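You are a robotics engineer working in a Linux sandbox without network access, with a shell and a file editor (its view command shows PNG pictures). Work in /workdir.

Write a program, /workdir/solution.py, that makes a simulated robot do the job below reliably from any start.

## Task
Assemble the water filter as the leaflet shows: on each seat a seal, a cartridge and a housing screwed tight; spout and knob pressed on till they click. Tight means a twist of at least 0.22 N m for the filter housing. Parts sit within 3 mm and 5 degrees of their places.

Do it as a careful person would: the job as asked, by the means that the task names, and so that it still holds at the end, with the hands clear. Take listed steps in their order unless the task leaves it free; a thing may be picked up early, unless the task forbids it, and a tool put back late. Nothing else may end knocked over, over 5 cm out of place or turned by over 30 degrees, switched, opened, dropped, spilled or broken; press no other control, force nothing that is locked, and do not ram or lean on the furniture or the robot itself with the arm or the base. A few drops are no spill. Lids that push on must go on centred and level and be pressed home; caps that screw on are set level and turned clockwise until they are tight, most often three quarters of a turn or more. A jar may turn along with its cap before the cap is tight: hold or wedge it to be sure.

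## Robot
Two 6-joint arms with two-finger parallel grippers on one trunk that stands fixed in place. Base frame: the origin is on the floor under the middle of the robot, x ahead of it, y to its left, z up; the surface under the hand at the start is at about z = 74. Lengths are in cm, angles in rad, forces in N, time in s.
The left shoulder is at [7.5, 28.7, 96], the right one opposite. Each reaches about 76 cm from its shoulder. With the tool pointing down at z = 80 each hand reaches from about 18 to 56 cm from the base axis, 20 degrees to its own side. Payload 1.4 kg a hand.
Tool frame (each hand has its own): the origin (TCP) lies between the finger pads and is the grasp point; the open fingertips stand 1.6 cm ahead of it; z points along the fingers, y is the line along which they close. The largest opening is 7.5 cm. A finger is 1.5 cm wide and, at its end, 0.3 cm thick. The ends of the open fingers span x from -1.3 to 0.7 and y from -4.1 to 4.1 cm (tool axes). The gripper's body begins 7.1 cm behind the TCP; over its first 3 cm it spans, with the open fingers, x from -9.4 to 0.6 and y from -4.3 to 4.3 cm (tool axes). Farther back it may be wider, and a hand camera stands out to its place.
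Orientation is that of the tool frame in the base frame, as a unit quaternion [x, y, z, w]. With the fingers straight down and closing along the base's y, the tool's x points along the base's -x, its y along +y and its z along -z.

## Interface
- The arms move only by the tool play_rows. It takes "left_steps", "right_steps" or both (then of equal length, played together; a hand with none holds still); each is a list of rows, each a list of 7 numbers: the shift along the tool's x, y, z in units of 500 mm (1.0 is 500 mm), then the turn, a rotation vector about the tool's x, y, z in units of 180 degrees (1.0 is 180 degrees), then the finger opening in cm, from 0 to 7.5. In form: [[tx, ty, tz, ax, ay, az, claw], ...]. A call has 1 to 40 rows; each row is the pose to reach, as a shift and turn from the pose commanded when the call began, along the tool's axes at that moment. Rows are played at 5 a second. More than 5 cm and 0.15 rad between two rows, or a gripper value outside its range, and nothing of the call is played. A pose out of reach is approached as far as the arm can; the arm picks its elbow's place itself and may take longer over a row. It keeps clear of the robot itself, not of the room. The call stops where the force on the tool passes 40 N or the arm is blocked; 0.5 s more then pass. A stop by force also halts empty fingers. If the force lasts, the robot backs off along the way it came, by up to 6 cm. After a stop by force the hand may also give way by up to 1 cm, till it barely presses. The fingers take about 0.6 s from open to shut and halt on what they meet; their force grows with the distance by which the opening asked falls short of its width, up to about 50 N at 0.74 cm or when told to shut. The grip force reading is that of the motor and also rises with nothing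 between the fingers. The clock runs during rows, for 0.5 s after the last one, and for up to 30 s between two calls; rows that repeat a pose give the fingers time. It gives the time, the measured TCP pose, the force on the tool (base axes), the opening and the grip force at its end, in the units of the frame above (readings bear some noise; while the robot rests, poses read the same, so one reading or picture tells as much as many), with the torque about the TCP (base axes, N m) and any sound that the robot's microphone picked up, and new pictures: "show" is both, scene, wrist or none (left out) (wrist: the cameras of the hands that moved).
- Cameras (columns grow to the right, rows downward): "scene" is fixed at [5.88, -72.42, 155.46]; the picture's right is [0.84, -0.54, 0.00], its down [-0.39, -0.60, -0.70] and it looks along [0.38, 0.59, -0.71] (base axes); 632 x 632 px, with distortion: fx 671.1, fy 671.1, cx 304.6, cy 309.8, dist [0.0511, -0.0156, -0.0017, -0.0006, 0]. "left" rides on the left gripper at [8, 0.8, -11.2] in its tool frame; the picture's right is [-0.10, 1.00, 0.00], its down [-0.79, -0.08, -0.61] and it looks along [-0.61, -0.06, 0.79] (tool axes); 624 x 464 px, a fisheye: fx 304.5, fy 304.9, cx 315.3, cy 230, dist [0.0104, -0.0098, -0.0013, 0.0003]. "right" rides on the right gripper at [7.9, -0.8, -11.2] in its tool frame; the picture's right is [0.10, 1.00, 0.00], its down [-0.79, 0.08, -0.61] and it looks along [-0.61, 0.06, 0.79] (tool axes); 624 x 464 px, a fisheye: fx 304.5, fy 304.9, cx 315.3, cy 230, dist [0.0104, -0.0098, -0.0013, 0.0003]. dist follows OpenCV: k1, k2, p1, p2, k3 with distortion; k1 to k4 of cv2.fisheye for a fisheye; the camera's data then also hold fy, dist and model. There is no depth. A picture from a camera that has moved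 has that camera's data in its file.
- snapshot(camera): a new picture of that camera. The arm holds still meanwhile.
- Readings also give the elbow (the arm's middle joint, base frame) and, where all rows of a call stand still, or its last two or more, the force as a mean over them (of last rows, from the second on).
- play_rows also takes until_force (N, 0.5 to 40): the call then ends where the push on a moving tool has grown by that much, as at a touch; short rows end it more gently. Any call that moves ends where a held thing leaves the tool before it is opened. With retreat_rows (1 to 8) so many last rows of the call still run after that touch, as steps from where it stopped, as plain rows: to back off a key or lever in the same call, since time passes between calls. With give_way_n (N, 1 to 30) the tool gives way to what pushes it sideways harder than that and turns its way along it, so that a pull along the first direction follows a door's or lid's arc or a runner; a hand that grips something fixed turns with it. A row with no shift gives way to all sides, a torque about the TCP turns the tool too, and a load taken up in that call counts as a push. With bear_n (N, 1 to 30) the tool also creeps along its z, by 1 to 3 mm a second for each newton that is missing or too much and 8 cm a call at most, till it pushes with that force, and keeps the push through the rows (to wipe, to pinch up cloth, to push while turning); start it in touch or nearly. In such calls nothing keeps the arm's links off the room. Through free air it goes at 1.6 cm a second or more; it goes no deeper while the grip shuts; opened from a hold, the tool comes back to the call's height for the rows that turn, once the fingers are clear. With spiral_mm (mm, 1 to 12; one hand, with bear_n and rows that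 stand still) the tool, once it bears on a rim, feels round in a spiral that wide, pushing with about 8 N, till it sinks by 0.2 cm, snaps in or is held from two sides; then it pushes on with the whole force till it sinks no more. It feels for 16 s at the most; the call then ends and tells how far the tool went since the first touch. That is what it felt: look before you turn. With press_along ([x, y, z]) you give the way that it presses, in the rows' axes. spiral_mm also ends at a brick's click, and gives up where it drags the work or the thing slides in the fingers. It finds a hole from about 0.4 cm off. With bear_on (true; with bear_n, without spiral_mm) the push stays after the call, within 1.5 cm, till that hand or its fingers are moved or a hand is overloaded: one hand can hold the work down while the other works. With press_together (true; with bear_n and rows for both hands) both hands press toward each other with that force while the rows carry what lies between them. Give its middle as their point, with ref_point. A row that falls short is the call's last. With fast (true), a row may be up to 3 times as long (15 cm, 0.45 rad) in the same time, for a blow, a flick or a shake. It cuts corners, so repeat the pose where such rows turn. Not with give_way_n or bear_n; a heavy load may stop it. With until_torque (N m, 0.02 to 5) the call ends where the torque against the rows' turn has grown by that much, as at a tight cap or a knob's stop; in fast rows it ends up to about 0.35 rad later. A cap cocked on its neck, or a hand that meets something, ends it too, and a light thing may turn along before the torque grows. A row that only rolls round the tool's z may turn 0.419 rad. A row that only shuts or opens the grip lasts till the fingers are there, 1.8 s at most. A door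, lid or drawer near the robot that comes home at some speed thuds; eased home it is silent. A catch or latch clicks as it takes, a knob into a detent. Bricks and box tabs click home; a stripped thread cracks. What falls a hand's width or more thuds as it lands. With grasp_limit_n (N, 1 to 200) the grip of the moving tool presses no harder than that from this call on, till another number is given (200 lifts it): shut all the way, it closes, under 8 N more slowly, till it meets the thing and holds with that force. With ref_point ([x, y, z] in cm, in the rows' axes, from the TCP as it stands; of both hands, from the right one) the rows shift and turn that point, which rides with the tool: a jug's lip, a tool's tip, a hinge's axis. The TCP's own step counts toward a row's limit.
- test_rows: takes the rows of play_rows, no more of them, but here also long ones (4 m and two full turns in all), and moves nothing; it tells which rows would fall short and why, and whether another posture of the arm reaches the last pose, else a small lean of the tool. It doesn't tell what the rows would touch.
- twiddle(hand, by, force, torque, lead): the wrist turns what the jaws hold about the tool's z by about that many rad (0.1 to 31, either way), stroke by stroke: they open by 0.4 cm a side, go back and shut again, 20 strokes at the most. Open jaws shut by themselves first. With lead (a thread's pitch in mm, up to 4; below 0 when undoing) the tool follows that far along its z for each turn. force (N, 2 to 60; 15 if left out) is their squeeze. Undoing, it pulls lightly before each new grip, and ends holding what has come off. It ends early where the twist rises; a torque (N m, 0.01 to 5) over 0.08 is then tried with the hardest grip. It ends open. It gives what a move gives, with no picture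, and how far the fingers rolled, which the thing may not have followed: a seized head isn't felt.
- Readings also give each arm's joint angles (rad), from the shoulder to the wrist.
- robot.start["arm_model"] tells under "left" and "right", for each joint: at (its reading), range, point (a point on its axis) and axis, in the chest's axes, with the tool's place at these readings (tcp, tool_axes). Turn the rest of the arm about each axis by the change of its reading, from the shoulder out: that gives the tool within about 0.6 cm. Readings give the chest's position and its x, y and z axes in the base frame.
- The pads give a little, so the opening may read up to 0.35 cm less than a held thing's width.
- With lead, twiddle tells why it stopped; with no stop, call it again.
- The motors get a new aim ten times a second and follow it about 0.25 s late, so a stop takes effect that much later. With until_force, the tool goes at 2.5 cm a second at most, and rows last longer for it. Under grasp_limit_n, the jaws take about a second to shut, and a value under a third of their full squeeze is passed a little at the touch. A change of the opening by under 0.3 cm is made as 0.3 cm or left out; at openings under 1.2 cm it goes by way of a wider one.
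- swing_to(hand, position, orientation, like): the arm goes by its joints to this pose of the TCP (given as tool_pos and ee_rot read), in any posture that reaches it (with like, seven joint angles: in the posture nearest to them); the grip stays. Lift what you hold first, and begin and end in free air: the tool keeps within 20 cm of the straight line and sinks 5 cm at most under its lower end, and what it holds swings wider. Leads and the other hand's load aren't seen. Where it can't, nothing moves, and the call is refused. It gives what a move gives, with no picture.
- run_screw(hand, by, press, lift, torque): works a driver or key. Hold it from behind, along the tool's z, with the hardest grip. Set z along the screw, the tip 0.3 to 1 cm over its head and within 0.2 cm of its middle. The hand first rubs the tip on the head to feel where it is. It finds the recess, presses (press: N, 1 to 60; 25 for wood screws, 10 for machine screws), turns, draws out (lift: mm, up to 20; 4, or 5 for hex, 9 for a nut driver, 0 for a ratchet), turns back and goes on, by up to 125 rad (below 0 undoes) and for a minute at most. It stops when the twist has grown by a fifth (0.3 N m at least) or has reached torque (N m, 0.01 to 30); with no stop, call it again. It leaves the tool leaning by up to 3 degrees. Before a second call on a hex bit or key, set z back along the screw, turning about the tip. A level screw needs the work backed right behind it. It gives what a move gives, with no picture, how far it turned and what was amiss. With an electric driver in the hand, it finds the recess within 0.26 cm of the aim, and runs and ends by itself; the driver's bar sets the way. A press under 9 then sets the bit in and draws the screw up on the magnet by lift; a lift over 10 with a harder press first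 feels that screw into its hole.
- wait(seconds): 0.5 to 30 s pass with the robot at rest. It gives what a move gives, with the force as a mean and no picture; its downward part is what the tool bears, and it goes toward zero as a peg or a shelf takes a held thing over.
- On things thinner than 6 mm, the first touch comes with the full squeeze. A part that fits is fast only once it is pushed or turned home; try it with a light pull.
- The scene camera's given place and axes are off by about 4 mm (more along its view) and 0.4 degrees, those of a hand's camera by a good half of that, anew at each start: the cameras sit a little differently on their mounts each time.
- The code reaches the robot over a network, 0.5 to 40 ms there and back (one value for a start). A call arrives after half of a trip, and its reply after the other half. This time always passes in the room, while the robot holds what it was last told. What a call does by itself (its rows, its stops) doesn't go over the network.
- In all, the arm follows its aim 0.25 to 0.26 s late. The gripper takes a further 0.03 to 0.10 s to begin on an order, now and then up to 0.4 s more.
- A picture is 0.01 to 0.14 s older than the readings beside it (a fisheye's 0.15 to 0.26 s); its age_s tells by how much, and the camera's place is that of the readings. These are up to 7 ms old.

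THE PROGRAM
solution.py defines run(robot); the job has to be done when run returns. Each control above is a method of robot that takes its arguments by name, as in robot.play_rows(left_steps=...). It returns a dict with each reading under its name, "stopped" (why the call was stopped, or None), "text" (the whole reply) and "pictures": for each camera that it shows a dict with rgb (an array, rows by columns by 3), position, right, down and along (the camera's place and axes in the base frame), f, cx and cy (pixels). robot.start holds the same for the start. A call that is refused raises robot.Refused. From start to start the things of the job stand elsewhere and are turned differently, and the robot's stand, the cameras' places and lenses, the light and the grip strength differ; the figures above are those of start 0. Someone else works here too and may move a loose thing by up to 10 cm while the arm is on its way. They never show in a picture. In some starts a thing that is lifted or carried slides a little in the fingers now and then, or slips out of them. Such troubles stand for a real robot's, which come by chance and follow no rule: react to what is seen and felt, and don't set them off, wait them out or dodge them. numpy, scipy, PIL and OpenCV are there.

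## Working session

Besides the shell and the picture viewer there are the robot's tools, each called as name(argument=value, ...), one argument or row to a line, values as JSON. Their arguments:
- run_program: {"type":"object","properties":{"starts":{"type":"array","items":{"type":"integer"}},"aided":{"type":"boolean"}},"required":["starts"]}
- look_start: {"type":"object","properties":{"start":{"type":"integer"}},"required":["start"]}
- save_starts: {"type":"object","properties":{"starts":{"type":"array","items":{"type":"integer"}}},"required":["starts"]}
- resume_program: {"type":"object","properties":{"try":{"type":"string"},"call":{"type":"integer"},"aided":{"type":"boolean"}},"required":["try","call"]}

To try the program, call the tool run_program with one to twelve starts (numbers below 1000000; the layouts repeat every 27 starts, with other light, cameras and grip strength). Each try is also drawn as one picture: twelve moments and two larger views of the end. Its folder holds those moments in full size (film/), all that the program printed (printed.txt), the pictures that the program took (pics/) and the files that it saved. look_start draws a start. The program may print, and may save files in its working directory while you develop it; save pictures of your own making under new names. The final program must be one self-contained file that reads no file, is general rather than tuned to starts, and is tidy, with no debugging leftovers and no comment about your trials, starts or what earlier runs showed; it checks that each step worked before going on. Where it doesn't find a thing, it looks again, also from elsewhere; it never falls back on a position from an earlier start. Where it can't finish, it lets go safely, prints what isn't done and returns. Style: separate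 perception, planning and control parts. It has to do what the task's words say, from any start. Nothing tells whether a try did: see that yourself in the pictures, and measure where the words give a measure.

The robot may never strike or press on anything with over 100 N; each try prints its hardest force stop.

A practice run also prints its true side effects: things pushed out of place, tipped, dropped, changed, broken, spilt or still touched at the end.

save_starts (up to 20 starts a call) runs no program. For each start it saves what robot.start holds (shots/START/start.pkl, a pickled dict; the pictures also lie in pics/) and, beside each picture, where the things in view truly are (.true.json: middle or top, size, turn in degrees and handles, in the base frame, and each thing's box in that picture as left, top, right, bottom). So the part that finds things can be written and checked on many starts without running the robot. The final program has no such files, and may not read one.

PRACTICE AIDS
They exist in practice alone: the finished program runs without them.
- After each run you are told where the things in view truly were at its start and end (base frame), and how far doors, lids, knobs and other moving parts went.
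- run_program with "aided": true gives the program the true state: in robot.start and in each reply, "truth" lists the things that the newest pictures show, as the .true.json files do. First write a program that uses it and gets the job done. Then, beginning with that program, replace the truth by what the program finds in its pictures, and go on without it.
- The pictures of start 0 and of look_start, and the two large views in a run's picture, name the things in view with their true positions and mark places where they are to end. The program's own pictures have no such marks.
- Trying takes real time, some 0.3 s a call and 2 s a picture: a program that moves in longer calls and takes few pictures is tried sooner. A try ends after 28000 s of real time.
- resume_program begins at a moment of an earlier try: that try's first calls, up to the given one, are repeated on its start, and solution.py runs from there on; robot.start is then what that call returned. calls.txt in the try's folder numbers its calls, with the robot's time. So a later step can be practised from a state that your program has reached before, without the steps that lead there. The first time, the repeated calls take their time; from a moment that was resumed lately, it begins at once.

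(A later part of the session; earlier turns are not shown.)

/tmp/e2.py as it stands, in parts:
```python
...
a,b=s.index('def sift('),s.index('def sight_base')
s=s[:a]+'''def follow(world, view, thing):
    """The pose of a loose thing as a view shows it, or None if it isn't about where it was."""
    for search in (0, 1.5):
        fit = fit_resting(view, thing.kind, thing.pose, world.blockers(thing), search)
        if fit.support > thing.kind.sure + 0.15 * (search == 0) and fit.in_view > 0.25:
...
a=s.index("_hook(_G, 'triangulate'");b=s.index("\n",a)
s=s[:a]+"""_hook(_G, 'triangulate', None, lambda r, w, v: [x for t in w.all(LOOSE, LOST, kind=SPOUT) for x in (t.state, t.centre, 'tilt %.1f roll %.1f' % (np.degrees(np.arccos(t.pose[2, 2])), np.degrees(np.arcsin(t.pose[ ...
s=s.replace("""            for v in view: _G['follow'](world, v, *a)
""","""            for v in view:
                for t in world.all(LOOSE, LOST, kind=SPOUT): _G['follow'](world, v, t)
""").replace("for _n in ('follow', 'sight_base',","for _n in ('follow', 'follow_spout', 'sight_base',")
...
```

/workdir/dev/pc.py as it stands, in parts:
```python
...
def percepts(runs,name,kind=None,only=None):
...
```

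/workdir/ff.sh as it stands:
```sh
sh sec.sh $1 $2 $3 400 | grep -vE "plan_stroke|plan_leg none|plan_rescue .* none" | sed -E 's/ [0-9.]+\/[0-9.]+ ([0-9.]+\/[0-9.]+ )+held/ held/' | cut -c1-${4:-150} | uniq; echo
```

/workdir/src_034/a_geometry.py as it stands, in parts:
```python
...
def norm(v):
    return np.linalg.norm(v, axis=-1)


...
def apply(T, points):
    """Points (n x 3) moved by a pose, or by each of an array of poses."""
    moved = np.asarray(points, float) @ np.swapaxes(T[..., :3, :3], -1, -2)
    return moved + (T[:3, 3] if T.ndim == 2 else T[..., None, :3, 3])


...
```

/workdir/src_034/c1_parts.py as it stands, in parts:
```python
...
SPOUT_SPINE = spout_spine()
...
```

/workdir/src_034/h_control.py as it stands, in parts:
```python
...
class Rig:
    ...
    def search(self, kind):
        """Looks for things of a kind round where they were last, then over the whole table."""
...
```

```bash
cd /workdir && sed -n '100,207p' src/c2_kinds.py; sed -n '160,207p' src/c1_parts.py; sh ff.sh 034_start108 318 335 170; sh ff.sh 034_start105 312 335 170; sh ff.sh 034_start110 312 335 170
```

```text
    outline: object           # gives the outline as seen from an eye
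    solids: list
    paints: list              # colours, each with the solids that show it
    rests: tuple = (pose(),)  # its poses at rest on a level surface at height 0
    balls: np.ndarray = None
    grasps: Grasps = None
    squeeze: float = 30.0
    round: bool = False       # a turn about its z changes nothing
    floors: tuple = (0,)      # heights above the table at which it may rest
    sure: float = 0.5         # the share of its outline that must be found
    turning: Grasps = None    # ways to turn or press it on its site
    far: Grasps = None        # ways to take it at the end of the arms' reach

    @cached_property
    def centre(self):
        points = np.vstack([solid.surface(0) for solid in self.solids])
        return (points.min(0) + points.max(0)) / 2


def lying(radius):
    return pose(ry(np.pi / 2), radius * Z)


def cartridge(name, colour):
    body = [cylinder(1.9, 0, 7.5)]
    return Kind(name + " cartridge", partial(cartridge_outline, name), body, [(colour, body)],
                (pose(), lying(1.9)), column(1.9, 0, 7.5),
                grasps((across(height, lean, 1.2), 3.7, 5.8, 0.2 * (height < 6) + abs(lean) / 150)
                       for height in (6, 4.5) for lean in LEANS), round=True,
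                far=stretched((6.7,), (0.6, 1.1), 3.7, 5.4))


def seal():
    ring = [cylinder(SEAL_OUTER, 0, SEAL_HEIGHT, wall=SEAL_OUTER - SEAL_INNER)]
    return Kind("seal", seal_outline, ring, [(RED, ring)], (pose(),), balls(0.3, 2.63 * spokes(16) + 0.25 * Z),
                grasps((shifted(pinch(lean, below, 0.6 * ((lean / 45) ** 2 - 1)), 2.68 * side * Y), 0.47, 1.3,
                        abs(lean - 10) / 100 + 1.5 * (below < 0))
                       for lean in (-10, 10, 20, 30, 38, 45, 52, 58) for side in (1, -1) for below in (0.35, -0.08)),
                squeeze=12, round=True, floors=(1.6, 0, 4.2))


def housing():
    collar, body = cylinder(2.85, 0, 1.6), cylinder(2.7, 1.6, 9.9)
    return Kind("housing", housing_outline, [collar, body], [(BLUE, [collar]), (GREY, [body])],
                (lying(2.8), pose()), column(2.85, 0, 10),
                grasps((across(height, lean, 1.3), 5.54, opening, abs(height - 7) / 15 + (opening < 7) / 2)
                       for height in (7.8, 6.3, 4.5) for lean in LEANS for opening in (7.4, 6.4)), round=True,
                turning=grasps((across(height, lean, 1.3), 5.54, opening, 7.4 - opening + (height < 7.5) / 4)
                               for height in (7.6, 6.8) for lean in (0, 10, 20, 30, 38, 45, 52, 60)
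                               for opening in (7.4, 6.8)),
                far=stretched((1.6, 4, 6.5, 8.8), (0.5, 1), 5.6, 6.7))


def knob():
    body = [cylinder(1.38, 0, 1.9)]
    return Kind("knob", knob_outline, body, [(BLUE, body)], (pose(), lying(1.38)), column(1.38, 0, 1.9),
                grasps((across(1.25, lean, 0.45), 2.68, 4.6, abs(lean - 10) / 100) for lean in LEANS),
                round=True, floors=(0, 3.6),
                turning=grasps((across(1.25, lean, 0.45), 2.68, 4.6, lean / 40) for lean in (0, 10, 20, 30, 38, 45, 52)),
                far=stretched((1.3,), (0.15, 0.4), 2.68, 4.2))


def spout():
    spine, way = SPOUT_SPINE
    tube = [rod(0.45, a, b) for a, b in itertools.pairwise(spine[[0, 14, 18, 22, 26, 30, 32]])]
    socket = [cylinder(1.45, 0, 0.5), cylinder(1.25, 0, 3.2), cylinder(0.8, 3.2, 4.4)]
    places = [pose(np.c_[along * way[i], np.cross(face * Y, along * way[i]), face * Y], spine[i])
              for i in (2, 4, 9, 16, 19, 22, 25, 28, 31) for along in (1, -1) for face in (1, -1)]
    return Kind("spout", spout_outline, socket + tube, [(GREY, socket[:2]), (GREY, tube)],
                tuple(pose(ry(93.5 * DEG) @ rz(side * np.pi / 2), 1.4 * Z) for side in (1, -1)),
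                np.vstack([balls(1.3, np.array([[1.2], [2.6]]) * Z), balls(0.55, spine[::2])]),
                grasps((place @ pinch(lean, below, 0.3), 0.78, 2.4, (below < 0.5) / 2 + (norm(place[:3, 3] - 6 * Z) / 8) ** 2)
                       for place in places for lean in (-28, -22, -15, 0, 15, 28, 38, 45, 52) for below in (0.8, 0.35)),
                squeeze=200, floors=(0, 1), sure=0.3,
                turning=grasps((across(height, lean, 1.0), 0.78, 3.0, (lean - 62) / 30 + (height > 6) / 3)
                               for height in (5.3, 6.3) for lean in (63, 68, 75)),
                far=grasps((place @ pose(rx(roll * DEG)) @ pinch(lean, 0.45, 0.3), 0.78, 2.4,
                            abs(roll) / 30 + (norm(place[:3, 3] - 6 * Z) / 8) ** 2)
                           for place in places for lean in range(-30, 56, 5) for roll in range(-27, 28, 9)))


def filter_base():
    body = box((-16.5, 16.5), (-5.5, 5.5), (-0.5, DECK), 1.87)
    fittings = [rod(0.8, np.array([-18.5, 0, 1.5]), 1.5 * Z - 16 * X), cylinder(0.4, DECK, KNOB_STEM[2], KNOB_STEM),
                cylinder(0.5, DECK, SPOUT_STUB[2], SPOUT_STUB)]
    seats = [cylinder(radius, DECK, top, x * X) for x in SEATS
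             for radius, top in ((NECK_RADIUS, NECK_TOP), (PEG_RADIUS, PEG_TOP))]
    return Kind("filter base", base_outline, [body] + fittings + seats, [(PALE, [body])], (pose(p=0.5 * Z),))


def board(name, outline, length, fittings):
    plate = box((-length / 2, length / 2), (-3.5, 3.5), (0, 1))
    return Kind(name, outline, [plate] + fittings, [(TIMBER, [plate])], sure=0.55)


SEAL, HOUSING, KNOB, SPOUT, BASE = seal(), housing(), knob(), spout(), filter_base()
CARTRIDGES = (cartridge("white", PALE), cartridge("black", BLACK), cartridge("orange", ORANGE))
SEAL_REST = board("seal rest", partial(board_outline, 25, 7), 25,
                  [box((-12.5, 12.5), sorted((0.95 * side, 1.48 * side)), (0, 1.6)) for side in (1, -1)])
HOLDER = board("spout holder", holder_outline, 12, [cylinder(0.55, 0, HOLDER_PEG[2], HOLDER_PEG)])
INVENTORY = {HOUSING: 3, **dict.fromkeys(CARTRIDGES, 1), KNOB: 1, SEAL: 3, SPOUT: 1, SEAL_REST: 1, HOLDER: 1}
SITES = ([(f"seal on seat {n + 1}", SEAL, x * X, NECK_TOP, DECK) for n, x in enumerate(SEATS)]
         + [(kind.name, kind, x * X, PEG_TOP, 4.6) for kind, x in zip(CARTRIDGES, SEATS)]
         + [(f"housing on seat {n + 1}", HOUSING, x * X, 12.1, 4.3) for n, x in enumerate(SEATS)]
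         + [("knob", KNOB, KNOB_STEM, KNOB_STEM[2], 3.85), ("spout", SPOUT, SPOUT_STUB, SPOUT_STUB[2], 3.85)])
FURNITURE = [box((-100, 200), (-200, 200), (0, TABLE)), box((-50, 16.5), (-45, 45), (0, 88.5)), cylinder(8, 88, 170),
             cylinder(6, 88, 100, [6, 29]), cylinder(6, 88, 100, [6, -29])]

                   flanks("clear", eye, 0 * X, 2.6, 2.8, 8.8, 10), dome[dome.points[:, 2] > 5]])


def spout_spine():
    """Points along the middle of the spout's tube, and its direction at each."""
    turn = ry(np.linspace(0, np.pi, 17))
    points = [np.linspace(4.4, 12, 14)[:, None] * Z, BEND - 3 * turn @ X, [[6, 0, 12], [6, 0, 11.5]]]
    return np.vstack(points), np.vstack([np.tile(Z, (14, 1)), turn @ Z, [-Z, -Z]])


SPOUT_SPINE = spout_spine()


def spout_outline(eye):
    spine, way = SPOUT_SPINE
    side = unit(np.cross(way, spine - eye))
    flange = rims("chrome", eye, 1.27, 0, 0.5, 0.05, 24)
    return joined([edge("chrome", spine + 0.38 * s * side, way, s * side) for s in (1, -1)]
                  + [flanks("chrome", eye, 0 * X, 1.03, 1.0, 2.6, 6), flange[flange.points[:, 2] < 0.25]])


def lying_spout_outline(up, eye):
    """The spout against the table. Its lower side mirrors the wood, so that it seems to lie higher."""
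    outline = spout_outline(eye)
    raised = outline.points + np.where(outline.points[:, 2:] < 4, 0.55, 0.2) * up
    return edge("steel", raised, outline.tangents, outline.outward)


def board_outline(length, width, eye):
    corners = np.array([[1, 1], [-1, 1], [-1, -1], [1, -1], [1, 1]]) @ [X * length / 2, Y * width / 2] + Z
    return joined([segment("timber", a, b, int(norm(b - a) * 1.3), np.cross(unit(b - a), Z))
                   for a, b in itertools.pairwise(corners)])


def holder_outline(eye):
    return joined([board_outline(12, 7, eye), flanks("shade", eye, HOLDER_PEG, 0.5, 1.2, 2.2, 12)])


def finger_outline(hand, eye):
    """The wide open fingers and their rack, in the tool's frame; `hand` is 1 for left, -1 for right."""
    rim = np.array([[-4.1, 3.94, -2.24], [-0.75, 3.79, 1.66], [0.51, 3.81, 1.71], [0.53, 4.08, 1.76],
                    [0.52, 4.58, -0.99], [0.51, 6.04, -4.45], [0.96, 5.92, -5.58]])
    rack = np.array([[0.65, 0.6, -6.34], [0.64, 3, -6.33], [0.6, 0.24, -6.5], [0.01, 0.25, -7.11]]) * [1, hand, 1]
    pieces = [segment("finger", *rack[:2], 10, Z), segment("finger", *rack[2:], 4, -hand * Y)]
    for mirror in ([1, 1, 1], [1, -1, 1]):
        pieces += [segment("finger", a * mirror, b * mirror, count, out * mirror)
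                   for a, b, count, out in zip(rim, rim[1:], (16, 4, 3, 10, 12, 5), (-Y, -Y, Z, Y, Y, Y))]
    return joined(pieces)
318 !! snap 
318 press 22 N clicks 1 
318 let_go lag [-0.09 -0.01 -0.12]
320 ===== spout t974 cpu29
320 plan_leg right 4.0 [40.27 -38.61 74.8] lean21 o2.4 -> site lean75 
324 triangulate loose [39.66 -38.76 75.02] tilt 95.2 roll 0.9 0.97/0.00 0.62/0.00 | T [39.9 -38.3 75.] tilt 94 yaw 71 
324 plan_leg right 3.6 [39.66 -38.76 75.02] lean27 o2.4 -> site lean68 
324 pick_up t992
324 follow_spout spout [0.01 0.13 0.] 0.98/0.00 
325 follow_spout spout [-0.07 -0. 0.] 0.98/0.00 
327 shut w0.78 of 0.78 
328 fit_held [-0.01 0.04 -0.] 0.0 0.61/0.26 w0.78 
328 plan_leg right 3.0 [39.6 -38.68 78.69] lean27 o2.4 -> site lean67 
329 !! stopped in row 5 (right hand): the held thing left the tool; the commanded pose is now the thud 
329 MISHAP the right arm stopped: stopped in row 5 (right hand): the held thing left the tool; the commanded pose is now the measured one
329 search spout
330 add spout [76.14 -29.32 75.05] | T [39.6 -39.3 75.] tilt 94 yaw -103 
330 review CHANGED [] 
330 MISHAP no spout was found within reach
331 end t1023 cpu41

312 sight_base [-0.03 0.02 -0.2] 0.6 1.00/0.38 1.00/0.29 
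312 fit_seated [-0.01 0. 3.6] tilt [-0. -0.] yaw 15 0.48/1.00 0.48/1.00 0.48/1.00 | T [13.48 -3.2 3.85] tilt 0 yaw 103 
312 begin_stroke t954
313 sight_base [-0.08 -0.02 0.03] 0.0 0.92/0.25 
315 shut w2.65 of 2.68 
316 !! snap 
316 press 22 N clicks 1 
316 let_go lag [-0.03 -0.04 -0.13]
318 ===== spout t968 cpu26
318 plan_leg right 3.3 [50.73 -32.45 75.87] lean25 o2.4 -> site lean68 
322 triangulate loose [50.5 -32.35 76.41] tilt 94.8 roll 33.7 0.91/0.00 0.59/0.00 | T [50.5 -31.9 76.2] tilt 95 yaw 32 
322 plan_leg right 4.2 [50.5 -32.35 76.41] lean46 o2.4 -> site lean62 
322 pick_up t982
322 follow_spout spout [0.11 -0.06 0.] 0.87/0.00 
323 follow_spout spout [-0.24 -0.05 -0.] 0.98/0.00 
325 shut w0.65 of 0.78 
326 fit_held [0.07 -0.03 0.03] 0.0 0.61/0.26 w0.65 
326 plan_leg right 2.1 [50.29 -32.18 80.03] lean45 o2.4 -> site lean62 
327 fit_held [0. -0.06 0.] 0.0 0.70/0.26 w0.65 
327 sight_base [0.15 0.03 0.13] 0.4 held at [15.89 -8.16 12.67] tilt [-6. 30.] | T [12.63 -4.07 11.2] tilt 32 yaw -173 
327 put_on t1003
328 fit_held [-0.01 -0.04 -0.01] 0.0 0.83/0.26 w0.65 
328 fit_held [-0. -0.02 -0.] 0.0 0.74/0.26 w0.65 
328 sight_base [-0.03 0.1 -0.18] 0.1 0.96/0.08 held at [13.5 2.38 7.3] tilt [-0. -0.] | T [11.29 3.31 7.2] tilt 1 yaw 166 
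329 fit_held [0.01 0. 0.] 0.0 0.61/0.26 w0.65 
329 sight_base [-0.04 0.06 -0.05] 0.1 0.89/0.09 held at [13.6 2.17 6.24] tilt [0. 0.] | T [11.43 3.13 6.2] tilt 1 yaw 166 
331 !! stopped in row 4 (right hand): the held thing left the tool; the commanded pose is now the 
331 MISHAP the right arm stopped: stopped in row 4 (right hand): the held thing left the tool; the commanded pose is now the measured one
331 search spout
332 sight_base [0.08 -0.06 0.11] 0.5 0.98/0.70 0.96/0.52 
332 add spout [74.56 -23.43 75.05] | T [61.8 -3.4 75.] tilt 94 yaw 119 
332 review CHANGED [] 
332 MISHAP no spout was found within reach
333 end t1030 cpu38

312 MISHAP the right hand missed its grip
312 let_go lag [0.1 0.07 0.15]
314 plan_leg right 6.9 [61.5 -10.46 75.5] lean20 o2.4 -> [30.52 -29.83 76.84] lean11 
317 triangulate loose [61.33 -10.17 75.38] tilt 95.0 roll 15.2 0.85/0.00 0.60/0.00 | T [61.9 -9.6 75.4] tilt 94 yaw 68 
317 plan_leg right 7.0 [61.33 -10.17 75.38] lean18 o2.4 -> [30.52 -28.66 76.77] lean11 
317 pick_up t1016
317 follow_spout spout [0.08 0.24 -0.] 0.87/0.00 
318 follow_spout spout [0.11 -0.07 -0.] 0.86/0.00 
320 MISHAP the right hand missed its grip
320 let_go lag [0.43 -0.03 0.75]
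322 plan_leg right 7.2 [61.53 -10.01 75.38] lean18 o2.4 -> [30.52 -29.83 76.84] lean11 
325 triangulate loose [61.4 -9.97 75.28] tilt 95.0 roll 15.2 0.87/0.00 0.61/0.00 | T [61.9 -9.6 75.4] tilt 94 yaw 68 
325 plan_leg right 7.5 [61.4 -9.97 75.28] lean18 o2.4 -> [30.52 -29.83 76.84] lean11 
325 pick_up t1046
325 follow_spout spout [0.06 0.19 0.] 0.89/0.00 
326 follow_spout spout [0.09 -0.15 0.] 0.86/0.00 
328 shut w0.76 of 0.78 
329 fit_held [0.07 -0.01 -0.02] 0.0 0.57/0.44 w0.76 
329 plan_leg right 5.3 [61.21 -9.78 78.89] lean17 o2.4 -> [30.58 -29.73 76.86] lean11 
330 fit_held [0.05 0.02 -0.01] 0.0 0.44/0.45 w0.76 
330 set_down t1066
331 fit_held [0.01 -0. -0.] 0.0 0.39/0.45 w0.76 
332 !! stopped in row 8 (right hand): the held thing left the tool; the commanded pose is now the 
332 MISHAP the right arm stopped: stopped in row 8 (right hand): the held thing left the tool; the commanded pose is now the measured one
332 search spout
333 add spout [29.06 -28.11 74.8] | T [29.8 -28.7 75.] tilt 94 yaw -172 
333 review CHANGED [] 
333 plan_leg right 2.1 [29.06 -28.11 74.8] lean33 o2.4 -> site lean62 
```

```bash
cd /workdir && python3 - <<'E'
import cv2,glob,numpy as np
ims=[]
for r,n in (('034_start108',328),('034_start105',326),('034_start105',329),('034_start110',329),('034_start110',331),('034_start100',None),('034_start107',None),('034_start109',None)):
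    if n is None:
        L=[l for l in open('runs/%s/out.txt'%r)]
        i=[k for k,l in enumerate(L) if '===== spout' in l][0]
        n=int([l for l in L[i:] if 'fit_held' in l][0].split()[0])
    I=cv2.imread(glob.glob('runs/%s/c%03d_*.png'%(r,n))[0])
    I=cv2.resize(I[120:360,195:435],(400,400),interpolation=cv2.INTER_CUBIC);I=np.uint8(255*(I/255.)**.7)
    cv2.putText(I,'%s:%d'%(r[-3:],n),(5,20),0,.7,(0,255,255),2);ims.append(I)
cv2.imwrite('v/a.png',np.vstack([np.hstack(ims[:4]),np.hstack(ims[4:])]))
E
sed -n '1,98p' src/c2_kinds.py
```

```text
@dataclass
class Solid:
    """An upright box with rounded upright edges, or only its wall. A cylinder is one, too."""
    frame: np.ndarray
    half: np.ndarray
    corner: float = 0.0
    wall: float = 0.0

    def moved(self, T):
        return Solid(T @ self.frame, self.half, self.corner, self.wall)

    def grown(self, margin):
        return Solid(self.frame, self.half + margin, self.corner + margin, self.wall and self.wall + 2 * margin)

    def distance(self, points):
        p = abs((points - self.frame[:3, 3]) @ self.frame[:3, :3]) - self.half
        x, y, z = p[..., 0] + self.corner, p[..., 1] + self.corner, p[..., 2]
        side = np.hypot(np.maximum(x, 0), np.maximum(y, 0)) + np.minimum(np.maximum(x, y), 0) - self.corner
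        if self.wall:
            side = abs(side + self.wall / 2) - self.wall / 2
        return np.hypot(np.maximum(side, 0), np.maximum(z, 0)) + np.minimum(np.maximum(side, z), 0)

    def surface(self, margin):
        """Points round the solid, a margin outside it."""
        out = spokes(12) @ rz(np.pi / 12)
        ring = np.sign(out) * (self.half - self.corner) + (self.corner + margin) * out
        ring = np.vstack([ring + t * (np.roll(ring, 1, 0) - ring) for t in (0, 1 / 3, 2 / 3)])
        heights = np.linspace(-1, 1, 2 + int(self.half[2] / 3)) * (self.half[2] + margin)
        return apply(self.frame, (ring + heights[:, None, None] * Z).reshape(-1, 3))


def box(x, y, z, corner=0.0):
    spans = np.array([x, y, z], float)
    return Solid(pose(p=spans.mean(1)), np.ptp(spans, axis=1) / 2, corner)


def cylinder(radius, low, high, centre=0 * X, wall=0.0):
    middle = [centre[0], centre[1], (low + high) / 2]
    return Solid(pose(p=middle), np.array([radius, radius, (high - low) / 2]), radius, wall)


def rod(radius, a, b):
    return cylinder(radius, 0, norm(b - a)).moved(pose(turn_onto(Z, unit(b - a)), a))


def balls(radius, points):
    points = np.asarray(points, float).reshape(-1, 3)
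    return np.c_[points, np.full(len(points), radius)]


def column(radius, low, high):
    """Balls that fill a cylinder."""
    size = min(radius / 2, (high - low) / 2)
    heights = np.linspace(low + size, high - size, 1 + int((high - low) / size / 2))
    return balls(size, (radius - size) * spokes(8) + heights[:, None, None] * Z)


@dataclass
class Grasps:
    """Ways to hold a part: the tool's pose in the part's frame, the openings and a price for each."""
    poses: np.ndarray
    width: np.ndarray
    opening: np.ndarray
    price: np.ndarray

    def __add__(self, other):
        return Grasps(*map(np.concatenate, zip(vars(self).values(), vars(other).values())))


def grasps(rows):
    return Grasps(*map(np.array, zip(*rows)))


def across(height, lean, depth, turn=0):
    """The tool's pose when it leans by an angle and its fingertips reach past a point on the axis."""
    return pose(rz(turn * DEG) @ ry(-lean * DEG) @ DOWN, height * Z) @ pose(p=(depth - 1.6) * Z)


def pinch(lean, below, ahead):
    """The tool's pose across a wall that runs along x; the lower corner of the fingertips lies below and ahead."""
    corner = [ahead * np.sign(lean), 0, -below]
    return pose(ry(-lean * DEG) @ DOWN, corner) @ pose(p=[-0.65 * np.sign(lean), 0, -1.6])


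def stretched(heights, depths, width, opening):
    """Many shallow grasps of a round part, in fine steps."""
    return grasps((across(height, lean, depth, turn), width, opening, max(depths) - depth) for height in heights
                  for depth in depths for lean in np.arange(-135, 136, 5) for turn in (0, 5, 10))


LEANS = (-135, -120, -105, -90, -75, -60, -45, -30, -15, 0, 10, 20, 30, 38, 45, 52, 60, 68, 75, 82, 90, 105, 120, 135)


@dataclass(eq=False)
class Kind:
    """All that is known of a sort of thing."""
```

View /workdir/v/a.png

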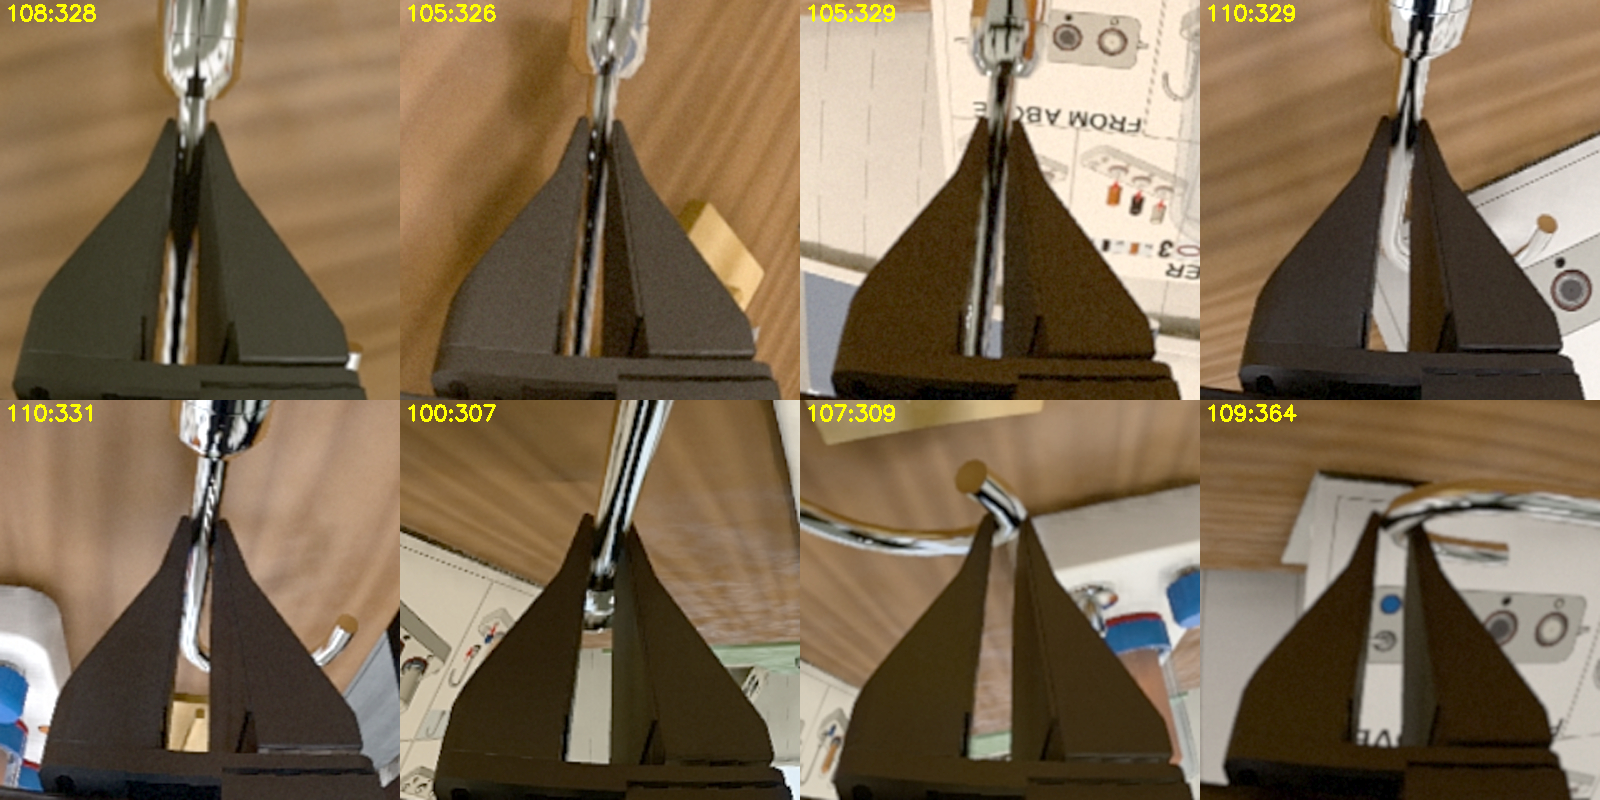

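```bash
cd /workdir && cat > /tmp/a.py <<'E'
exec(open('/workdir/dev/pc.py').read())
import re
for d in percepts('03[034]_*','fit_held','spout'):
    key=(d.run)
    g=d.result; spine,way=SPOUT_SPINE
    P=apply(g,spine); i=np.argmin(norm(P-[0,0,1.2]));
    W=way@g[:3,:3].T
    # depth of the tube behind the fingertip's end, at both edges of the finger
    dep=[1.6-(P[i]+W[i]*(x-P[i][0])/W[i][0])[2] if abs(W[i][0])>.2 else np.nan for x in(-.65,.65)]
    L=open('/workdir/runs/%s/out.txt'%d.run).read().split('\n')
    ev=[l for l in L if l[:3].strip().isdigit() and d.n<int(l[:3])<=d.n+3 and 'left the tool' in l]
    first=any(l[:3].strip().isdigit() and int(l[:3])==d.n-1 and 'shut' in l for l in L)
    if first or ev: print(d.run,d.n,'place',i,'depth %.2f %.2f'%tuple(dep),'w',d.opening,'SLIP' if ev else '')
E
python3 /tmp/a.py; grep -h "fit_held \[" runs/03[04]*/out.txt | python3 -c "
import sys,re,numpy as np
n=0
for l in sys.stdin:
    m=re.search(r'\[(.*?)\] ([\d.]+).* w([\d.]+)',l);v=np.array(m[1].split(),float);n+=1
    if np.linalg.norm(v)>.45 or float(m[2])>8: print(l.strip()[:110])
print(n)" | tail -40
```

```text
030_start27 358 place 1 depth 0.75 0.40 w 0.8 
030_start28 18 place 1 depth -0.38 0.71 w 0.77 
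030_start28 352 place 0 depth 0.55 0.90 w 0.76 
030_start28 362 place 3 depth 0.97 0.28 w 0.79 
030_start29 292 place 10 depth 0.29 1.17 w 0.76 
030_start30 593 place 1 depth 0.76 0.07 w 0.78 
030_start32 426 place 1 depth 0.53 0.88 w 0.76 
030_start32 436 place 3 depth 1.06 0.37 w 0.79 
030_start32 473 place 3 depth 1.02 0.33 w 0.79 SLIP
030_start32 481 place 0 depth 1.19 0.50 w 0.79 
030_start34 235 place 3 depth -0.32 1.34 w 0.75 
030_start34 245 place 3 depth 0.97 0.28 w 0.78 
030_start35 354 place 31 depth 0.35 0.35 w 0.99 
030_start35 364 place 1 depth 0.93 0.24 w 0.78 
030_start37 373 place 9 depth -1.21 0.64 w 0.77 
030_start41 344 place 3 depth 0.77 0.08 w 0.8 
030_start43 317 place 1 depth -0.26 0.75 w 0.77 
030_start43 327 place 3 depth 0.81 0.12 w 0.8 
030_start50 342 place 3 depth -0.82 0.48 w 0.78 
030_start50 354 place 1 depth 0.97 0.28 w 0.78 
030_start53 289 place 27 depth 0.60 2.24 w 0.8 
033_start58 42 place 3 depth -0.10 0.91 w 0.76 
033_start58 54 place 1 depth 0.95 0.26 w 0.78 
033_start59 44 place 0 depth 0.48 0.83 w 0.76 
033_start59 56 place 1 depth 0.98 0.29 w 0.79 
033_start62 45 place 1 depth 1.04 0.69 w 0.78 
033_start66 44 place 2 depth 0.67 0.67 w 0.79 
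033_start69 45 place 5 depth 0.58 0.93 w 0.76 
033_start69 57 place 1 depth 0.92 0.23 w 0.78 
033_start71 45 place 2 depth 1.05 0.36 w 0.78 
033_start76 43 place 2 depth -0.30 1.00 w 0.76 
033_start76 57 place 3 depth 0.82 0.13 w 0.78 
033_start77 44 place 1 depth 0.91 0.91 w 0.8 
033_start77 56 place 1 depth 0.87 0.18 w 0.8 
033_start77 131 place 1 depth 0.96 0.27 w 0.8 
034_start100 307 place 1 depth 0.69 1.70 w 0.78 
034_start100 319 place 1 depth 1.10 0.41 w 0.78 
034_start101 333 place 1 depth 0.66 0.31 w 0.79 
034_start102 384 place 3 depth 1.11 0.42 w 0.8 
034_start103 364 place 3 depth 0.41 1.71 w 0.77 
034_start103 378 place 3 depth 0.99 0.30 w 0.78 
034_start104 589 place 3 depth 0.62 0.97 w 0.78 
034_start104 603 place 1 depth 1.10 0.41 w 0.79 
034_start105 326 place 1 depth 0.31 -0.38 w 0.65 
034_start105 328 place 1 depth 0.31 -0.38 w 0.65 SLIP
034_start105 329 place 1 depth 0.31 -0.38 w 0.65 SLIP
034_start106 280 place 3 depth -0.65 1.01 w 0.76 
034_start106 294 place 1 depth 1.25 0.56 w 0.79 
034_start107 309 place 27 depth -0.62 0.40 w 0.76 
034_start107 321 place 3 depth 1.07 0.37 w 0.79 
034_start108 328 place 1 depth 1.13 0.60 w 0.78 SLIP
034_start109 364 place 23 depth -0.59 0.71 w 0.85 
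034_start109 376 place 3 depth 0.97 0.28 w 0.8 
034_start110 329 place 4 depth -0.01 0.33 w 0.76 SLIP
034_start110 330 place 4 depth -0.01 0.33 w 0.76 SLIP
034_start110 331 place 4 depth -0.01 0.33 w 0.76 SLIP
034_start110 341 place 2 depth 1.08 0.39 w 0.78 
034_start110 402 place 3 depth 1.08 0.39 w 0.78 
034_start111 485 place 1 depth 1.07 0.38 w 0.8 
32  fit_held [-0.17 0.15 -0.26] 8.9 1.00/0.60 w0.49
214  fit_held [0.08 -0.05 -0.49] 0.0 0.87/0.87 w5.48
292  fit_held [0.04 0.06 -0.34] 10.6 0.40/0.63 0.50/0.55 0.64/0.49 w0.76
77  fit_held [0.06 -0.04 0.57] 0.0 0.72/0.78 0.74/0.79 0.81/0.79 w3.68
79  fit_held [-0.11 -0. -0.07] 9.8 0.80/0.79 0.81/0.79 0.83/0.79 w3.68
91  fit_held [0.04 -0.01 -0.61] 0.0 0.84/0.74 0.76/0.74 0.84/0.74 w3.70
373 fit_held [-0.25 -0.02 0.78] 9.2 0.78/0.71 0.70/0.71 0.73/0.71 w2.69
375  fit_held [-0.25 0.01 0.4] 0.0 0.70/0.83 0.71/0.81 0.67/0.75 w2.69
119  fit_held [-0.21 0.01 0.45] 0.0 0.90/0.76 w3.67
127  fit_held [-0.12 -0. 0.61] 5.3 0.93/0.79 0.93/0.79 0.93/0.79 w3.67
355 fit_held [-0.19 -0.03 -0.51] 0.0 0.48/0.49 0.33/0.51 0.47/0.53 w0.99
100  fit_held [0.07 -0.07 0.56] 6.0 0.56/0.74 0.78/0.79 0.81/0.76 w3.67
225  fit_held [0.13 0. -0.73] 3.4 0.84/0.81 0.70/0.82 0.76/0.81 w5.55
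289  fit_held [-1.45 -0.01 -1.51] 12.6 0.31/0.59 0.36/0.58 0.62/0.58 w0.80
44  fit_held [-0.11 -0.15 -0.24] 8.9 1.00/0.65 w0.51
90 fit_held [-0.06 0. 0.63] 0.0 0.88/0.75 w3.65
33  fit_held [-0.21 0.15 -0.24] 8.5 1.00/0.59 w0.49
61  fit_held [-0.25 0.11 -0.25] 8.3 1.00/0.66 w0.49
109 fit_held [0.28 -0.01 1.2] 0.0 0.62/0.74 0.69/0.79 0.71/0.72 w3.66
111  fit_held [-0.3 0.03 -1.2] 0.0 0.65/0.72 0.72/0.74 0.76/0.72 w3.66
112  fit_held [-0.35 -0.05 0.38] 0.0 0.88/0.72 0.65/0.72 0.67/0.72 w3.66
113  fit_held [0.34 0.04 -0.34] 0.0 0.72/0.74 0.70/0.74 0.70/0.74 w3.66
70  fit_held [0.29 -0. 0.35] 0.0 0.92/0.76 w3.68
113 fit_held [-0.35 0.04 0.36] 0.0 0.64/0.69 0.71/0.71 0.74/0.69 w3.66
327  fit_held [0.02 -0.03 0.5] 0.0 0.87/0.79 0.85/0.79 0.85/0.79 w3.66
328 fit_held [-0.28 0. 0.41] 0.0 0.70/0.78 0.73/0.81 0.87/0.79 w3.66
329  fit_held [0.39 -0.02 -0.44] 0.0 0.81/0.78 w3.66
385  fit_held [-1.07 -0.01 0.96] 0.0 0.78/0.90 0.78/0.94 0.83/0.82 w5.54
189 fit_held [-0.09 0.03 0.97] 0.0 0.75/0.90 0.80/0.90 0.74/0.90 w5.46
247  fit_held [0.04 -0.07 -0.51] 0.0 0.74/0.81 0.70/0.81 0.79/0.81 w5.52
93  fit_held [0.42 -0. -0.42] 0.0 0.71/0.75 0.71/0.75 0.76/0.75 w3.66
114 fit_held [-0.11 -0.01 0.68] 0.0 0.90/0.75 w3.66
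63  fit_held [-0.26 -0.02 -0.75] 0.0 0.94/0.74 0.94/0.74 0.94/0.74 w3.70
85  fit_held [-0.17 0.05 1.04] 0.0 0.65/0.79 0.69/0.75 0.74/0.79 w3.67
37  fit_held [-0.34 0.2 -0.22] 7.3 1.00/0.61 w0.49
204 fit_held [0.02 -0.03 -0.86] 0.0 0.78/0.84 0.68/0.88 0.74/0.92 w5.52
48  fit_held [-0.23 -0.21 -0.35] 11.3 1.00/0.59 w0.51
241 fit_held [-0.11 -0. 0.57] 0.0 0.82/0.85 w5.45
168  fit_held [0.16 0.01 -0.5] 0.0 0.77/0.76 0.76/0.75 0.81/0.76 w3.67
1656
```

```bash
cd /workdir && sed -n 1,16p src/c1_parts.py; grep -n "=====\|-- " runs/034_start104/out.txt | head -8; sh ff.sh 034_start104 40 130 170 | grep -v "sight_base\|fit_held" | head -70
```

```text
# ======================================================================================
# Models of the parts. A part's frame has its origin in the face that is set down on the
# filter base, and z up. The base's frame has x toward the tap end.
# ======================================================================================

TABLE = 74.0
BASE_LEVEL, DECK, NECK_TOP, PEG_TOP = TABLE + 0.5, 3.1, 4.5, 6.1
NECK_RADIUS, PEG_RADIUS, HOUSING_HOME = 2.31, 0.59, 3.6
SEATS = (-11.5, -2.7, 6.1)
KNOB_STEM, SPOUT_STUB = np.array([13.5, -3.03, 4.85]), np.array([13.5, 2.26, 5.6])
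SEAL_INNER, SEAL_OUTER, SEAL_HEIGHT = 2.39, 2.87, 0.52
BEND, HOLDER_PEG = np.array([3.0, 0, 12.6]), np.array([-3.0, 0, 3])
SEEN, WOOD, FOREIGN, TIMBER, RED, ORANGE, BLUE, BLACK, PALE, GREY = 2 ** np.arange(10, dtype=np.uint16)

16: 12 ===== seal on seat 3 t36 cpu11
41: 25 -- settle_seal t83
44: 26 ===== seal on seat 1 t86 cpu12
67: 40 -- settle_seal t127
132:107 -- settle_seal t303
163:142 ===== seal on seat 2 t405 cpu17
196:321 ===== white cartridge t977 cpu30
222:343 ===== black cartridge t1038 cpu32
 40 -- settle_seal t127
 41 fit_seated [0.25 -0.35 3.62] tilt [15. -7.] yaw 165 0.97/0.91 1.00/0.90 1.00/0.90 | T [-11. -0.17 3.94] tilt 19 yaw 67 
 41 plan_touch draw 0.4 [-0.45 -0.89 0.] lean19 
 45 slide 1 lag [0.11 0.09 0.38] F [0.9 0.6 0.3] 
 46 press 7 N clicks 0 
 47 slide 3 lag [0.1 0.09 0.45] F [-9.3 -3.2 -0.4] 
 49 fit_seated [0.33 -0.23 3.82] tilt [16. -9.] yaw 0 1.00/0.88 0.99/0.89 1.00/0.86 | T [-11. -0.17 3.94] tilt 19 yaw 67 
 49 plan_touch push 0.7 [0.49 0.87 -0.] lean29 
 52 slide 1 lag [0.13 0.19 -0.06] F [2. 1.2 0.2] 
 53 slide 1 lag [0.12 -0.05 0.22] F [-0.1 -1.3 -0.7] 
 55 fit_seated [0.35 -0.3 3.72] tilt [16. -8.] yaw 104 0.99/0.84 1.00/0.84 0.99/0.84 | T [-11.1 -0.18 3.94] tilt 19 yaw 67 
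 55 plan_touch draw 0.4 [-0.46 -0.89 0.] lean19 
 58 slide 1 lag [-0.05 -0.03 0.06] F [1.5 -0.4 -0.1] 
 59 press 7 N clicks 0 
 60 slide 3 lag [0.07 -0.04 0.35] F [1.8 1.5 0.7] 
 62 fit_seated [0.31 -0.29 3.7] tilt [16. -7.] yaw 119 0.97/0.84 0.97/0.84 0.97/0.84 | T [-11.1 -0.18 3.94] tilt 18 yaw 67 
 62 plan_touch push 0.6 [0.43 0.9 -0.] lean29 
 65 slide 1 lag [0.1 0.18 -0.18] F [1.7 1. 0.3] 
 66 slide 1 lag [-0. -0.05 -0.09] F [-2.8 -1.3 -0.2] 
 68 fit_seated [0.3 -0.27 3.72] tilt [16. -7.] yaw 166 1.00/0.83 1.00/0.83 1.00/0.83 | T [-11.1 -0.18 3.94] tilt 18 yaw 67 
 68 plan_touch draw 0.4 [-0.44 -0.9 0.] lean19 
 71 slide 1 lag [-0.03 0.01 -0.12] F [-8.1 -1.9 0.6] 
 72 press 7 N clicks 0 
 73 slide 3 lag [-0.04 -0.07 0.16] F [-2.3 -0.4 -0.7] 
 75 fit_seated [0.31 -0.27 3.72] tilt [16. -7.] yaw 119 1.00/0.83 1.00/0.84 1.00/0.84 | T [-11.1 -0.18 3.94] tilt 18 yaw 67 
 75 plan_touch push 0.6 [0.43 0.9 -0.] lean29 
 78 slide 1 lag [0.01 0.15 -0.18] F [2.1 0.7 0.4] 
 79 slide 1 lag [-0.09 -0.03 -0.02] F [-3. -0.5 0.8] 
 81 fit_seated [0.27 -0.25 3.72] tilt [16. -7.] yaw -162 1.00/0.83 1.00/0.83 1.00/0.83 | T [-11.1 -0.18 3.94] tilt 18 yaw 67 
 81 plan_touch draw 0.4 [-0.44 -0.9 0.] lean19 
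 84 slide 1 lag [0.01 -0.17 0.05] F [-6.5 -1.7 -0.1] 
 85 press 7 N clicks 0 
 86 slide 3 lag [-0.05 -0.12 -0.03] F [-6.5 -2.4 0.4] 
 88 fit_seated [0.29 -0.27 3.69] tilt [16. -7.] yaw 150 0.99/0.84 0.99/0.84 1.00/0.82 | T [-11.1 -0.18 3.94] tilt 18 yaw 67 
 88 plan_touch push 0.6 [0.43 0.9 -0.] lean29 
 91 slide 1 lag [0.08 0.08 -0.08] F [2.6 1.2 0.3] 
 92 slide 1 lag [0.14 -0.03 0.31] F [-3.9 -2.3 0.1] 
 93 MISHAP the seal sits badly
 93 plan_leg right 0.2 [42.63 -7.52 75.78] lean19 o1.3 -> site lean21 
 93 plan_leg right 5.3 [58.14 -14.4 78.44] lean27 o1.3 -> site lean30 
 95 pick_up t272
 95 follow seal [-0.19 0.36 0.01] 1.00/1.00 
 96 follow seal [-0.08 -0.07 0.06] 0.99/0.95 
 98 shut w0.47 of 0.47 
 99 plan_leg right 0.1 [42.43 -7.14 79.95] lean16 o1.3 -> site lean22 
100 put_on t287
104 let_go lag [-0.57 -0.2 0.22]
107 -- settle_seal t303
108 fit_seated [-0.14 0.3 4.62] tilt [5. -0.] yaw -74 0.58/0.94 0.72/1.00 0.75/1.00 | T [-11.2 -0.08 3.94] tilt 17 yaw 67 
108 plan_touch draw 1.9 [0.91 0.41 0.] lean52 
112 slide 1 lag [0.19 0.02 -0.3] F [1.2 1.6 -1.] 
113 press 7 N clicks 0 
114 slide 3 lag [-0. -0.01 -0.36] F [-1.7 -1.1 -0.9] 
116 fit_seated [-0.08 0.1 3.38] tilt [5. 5.] yaw -74 0.71/0.77 0.71/0.77 0.72/0.76 | T [-11.5 0.12 3.04] tilt 0 yaw 65 
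116 plan_touch push 0.3 [-0.7 0.72 0.] lean19 
119 slide 1 lag [0.01 0.19 -0.] F [1.3 0.9 -0.5] 
120 slide 1 lag [0. -0.15 -0.13] F [-7.1 -2.6 0.3] 
122 fit_seated [-0.02 0.02 3.31] tilt [-4. 5.] yaw -75 0.80/0.81 0.80/0.81 0.80/0.81 | T [-11.5 0.12 3.04] tilt 0 yaw 65 
122 plan_touch draw 1.5 [0.83 0.55 0.] lean38 
125 slide 1 lag [0.07 0.1 -0.02] F [0.2 0.9 -0.4] 
126 press 7 N clicks 0 
127 slide 3 lag [0.04 0.05 -0.03] F [-2.6 -0.3 0.] 
129 fit_seated [-0.1 0.08 3.36] tilt [4. 5.] yaw -74 0.71/0.77 0.69/0.77 0.69/0.77 | T [-11.5 0.12 3.04] tilt 0 yaw 65 
129 plan_touch push 0.3 [-0.71 0.7 -0.] lean19 
```

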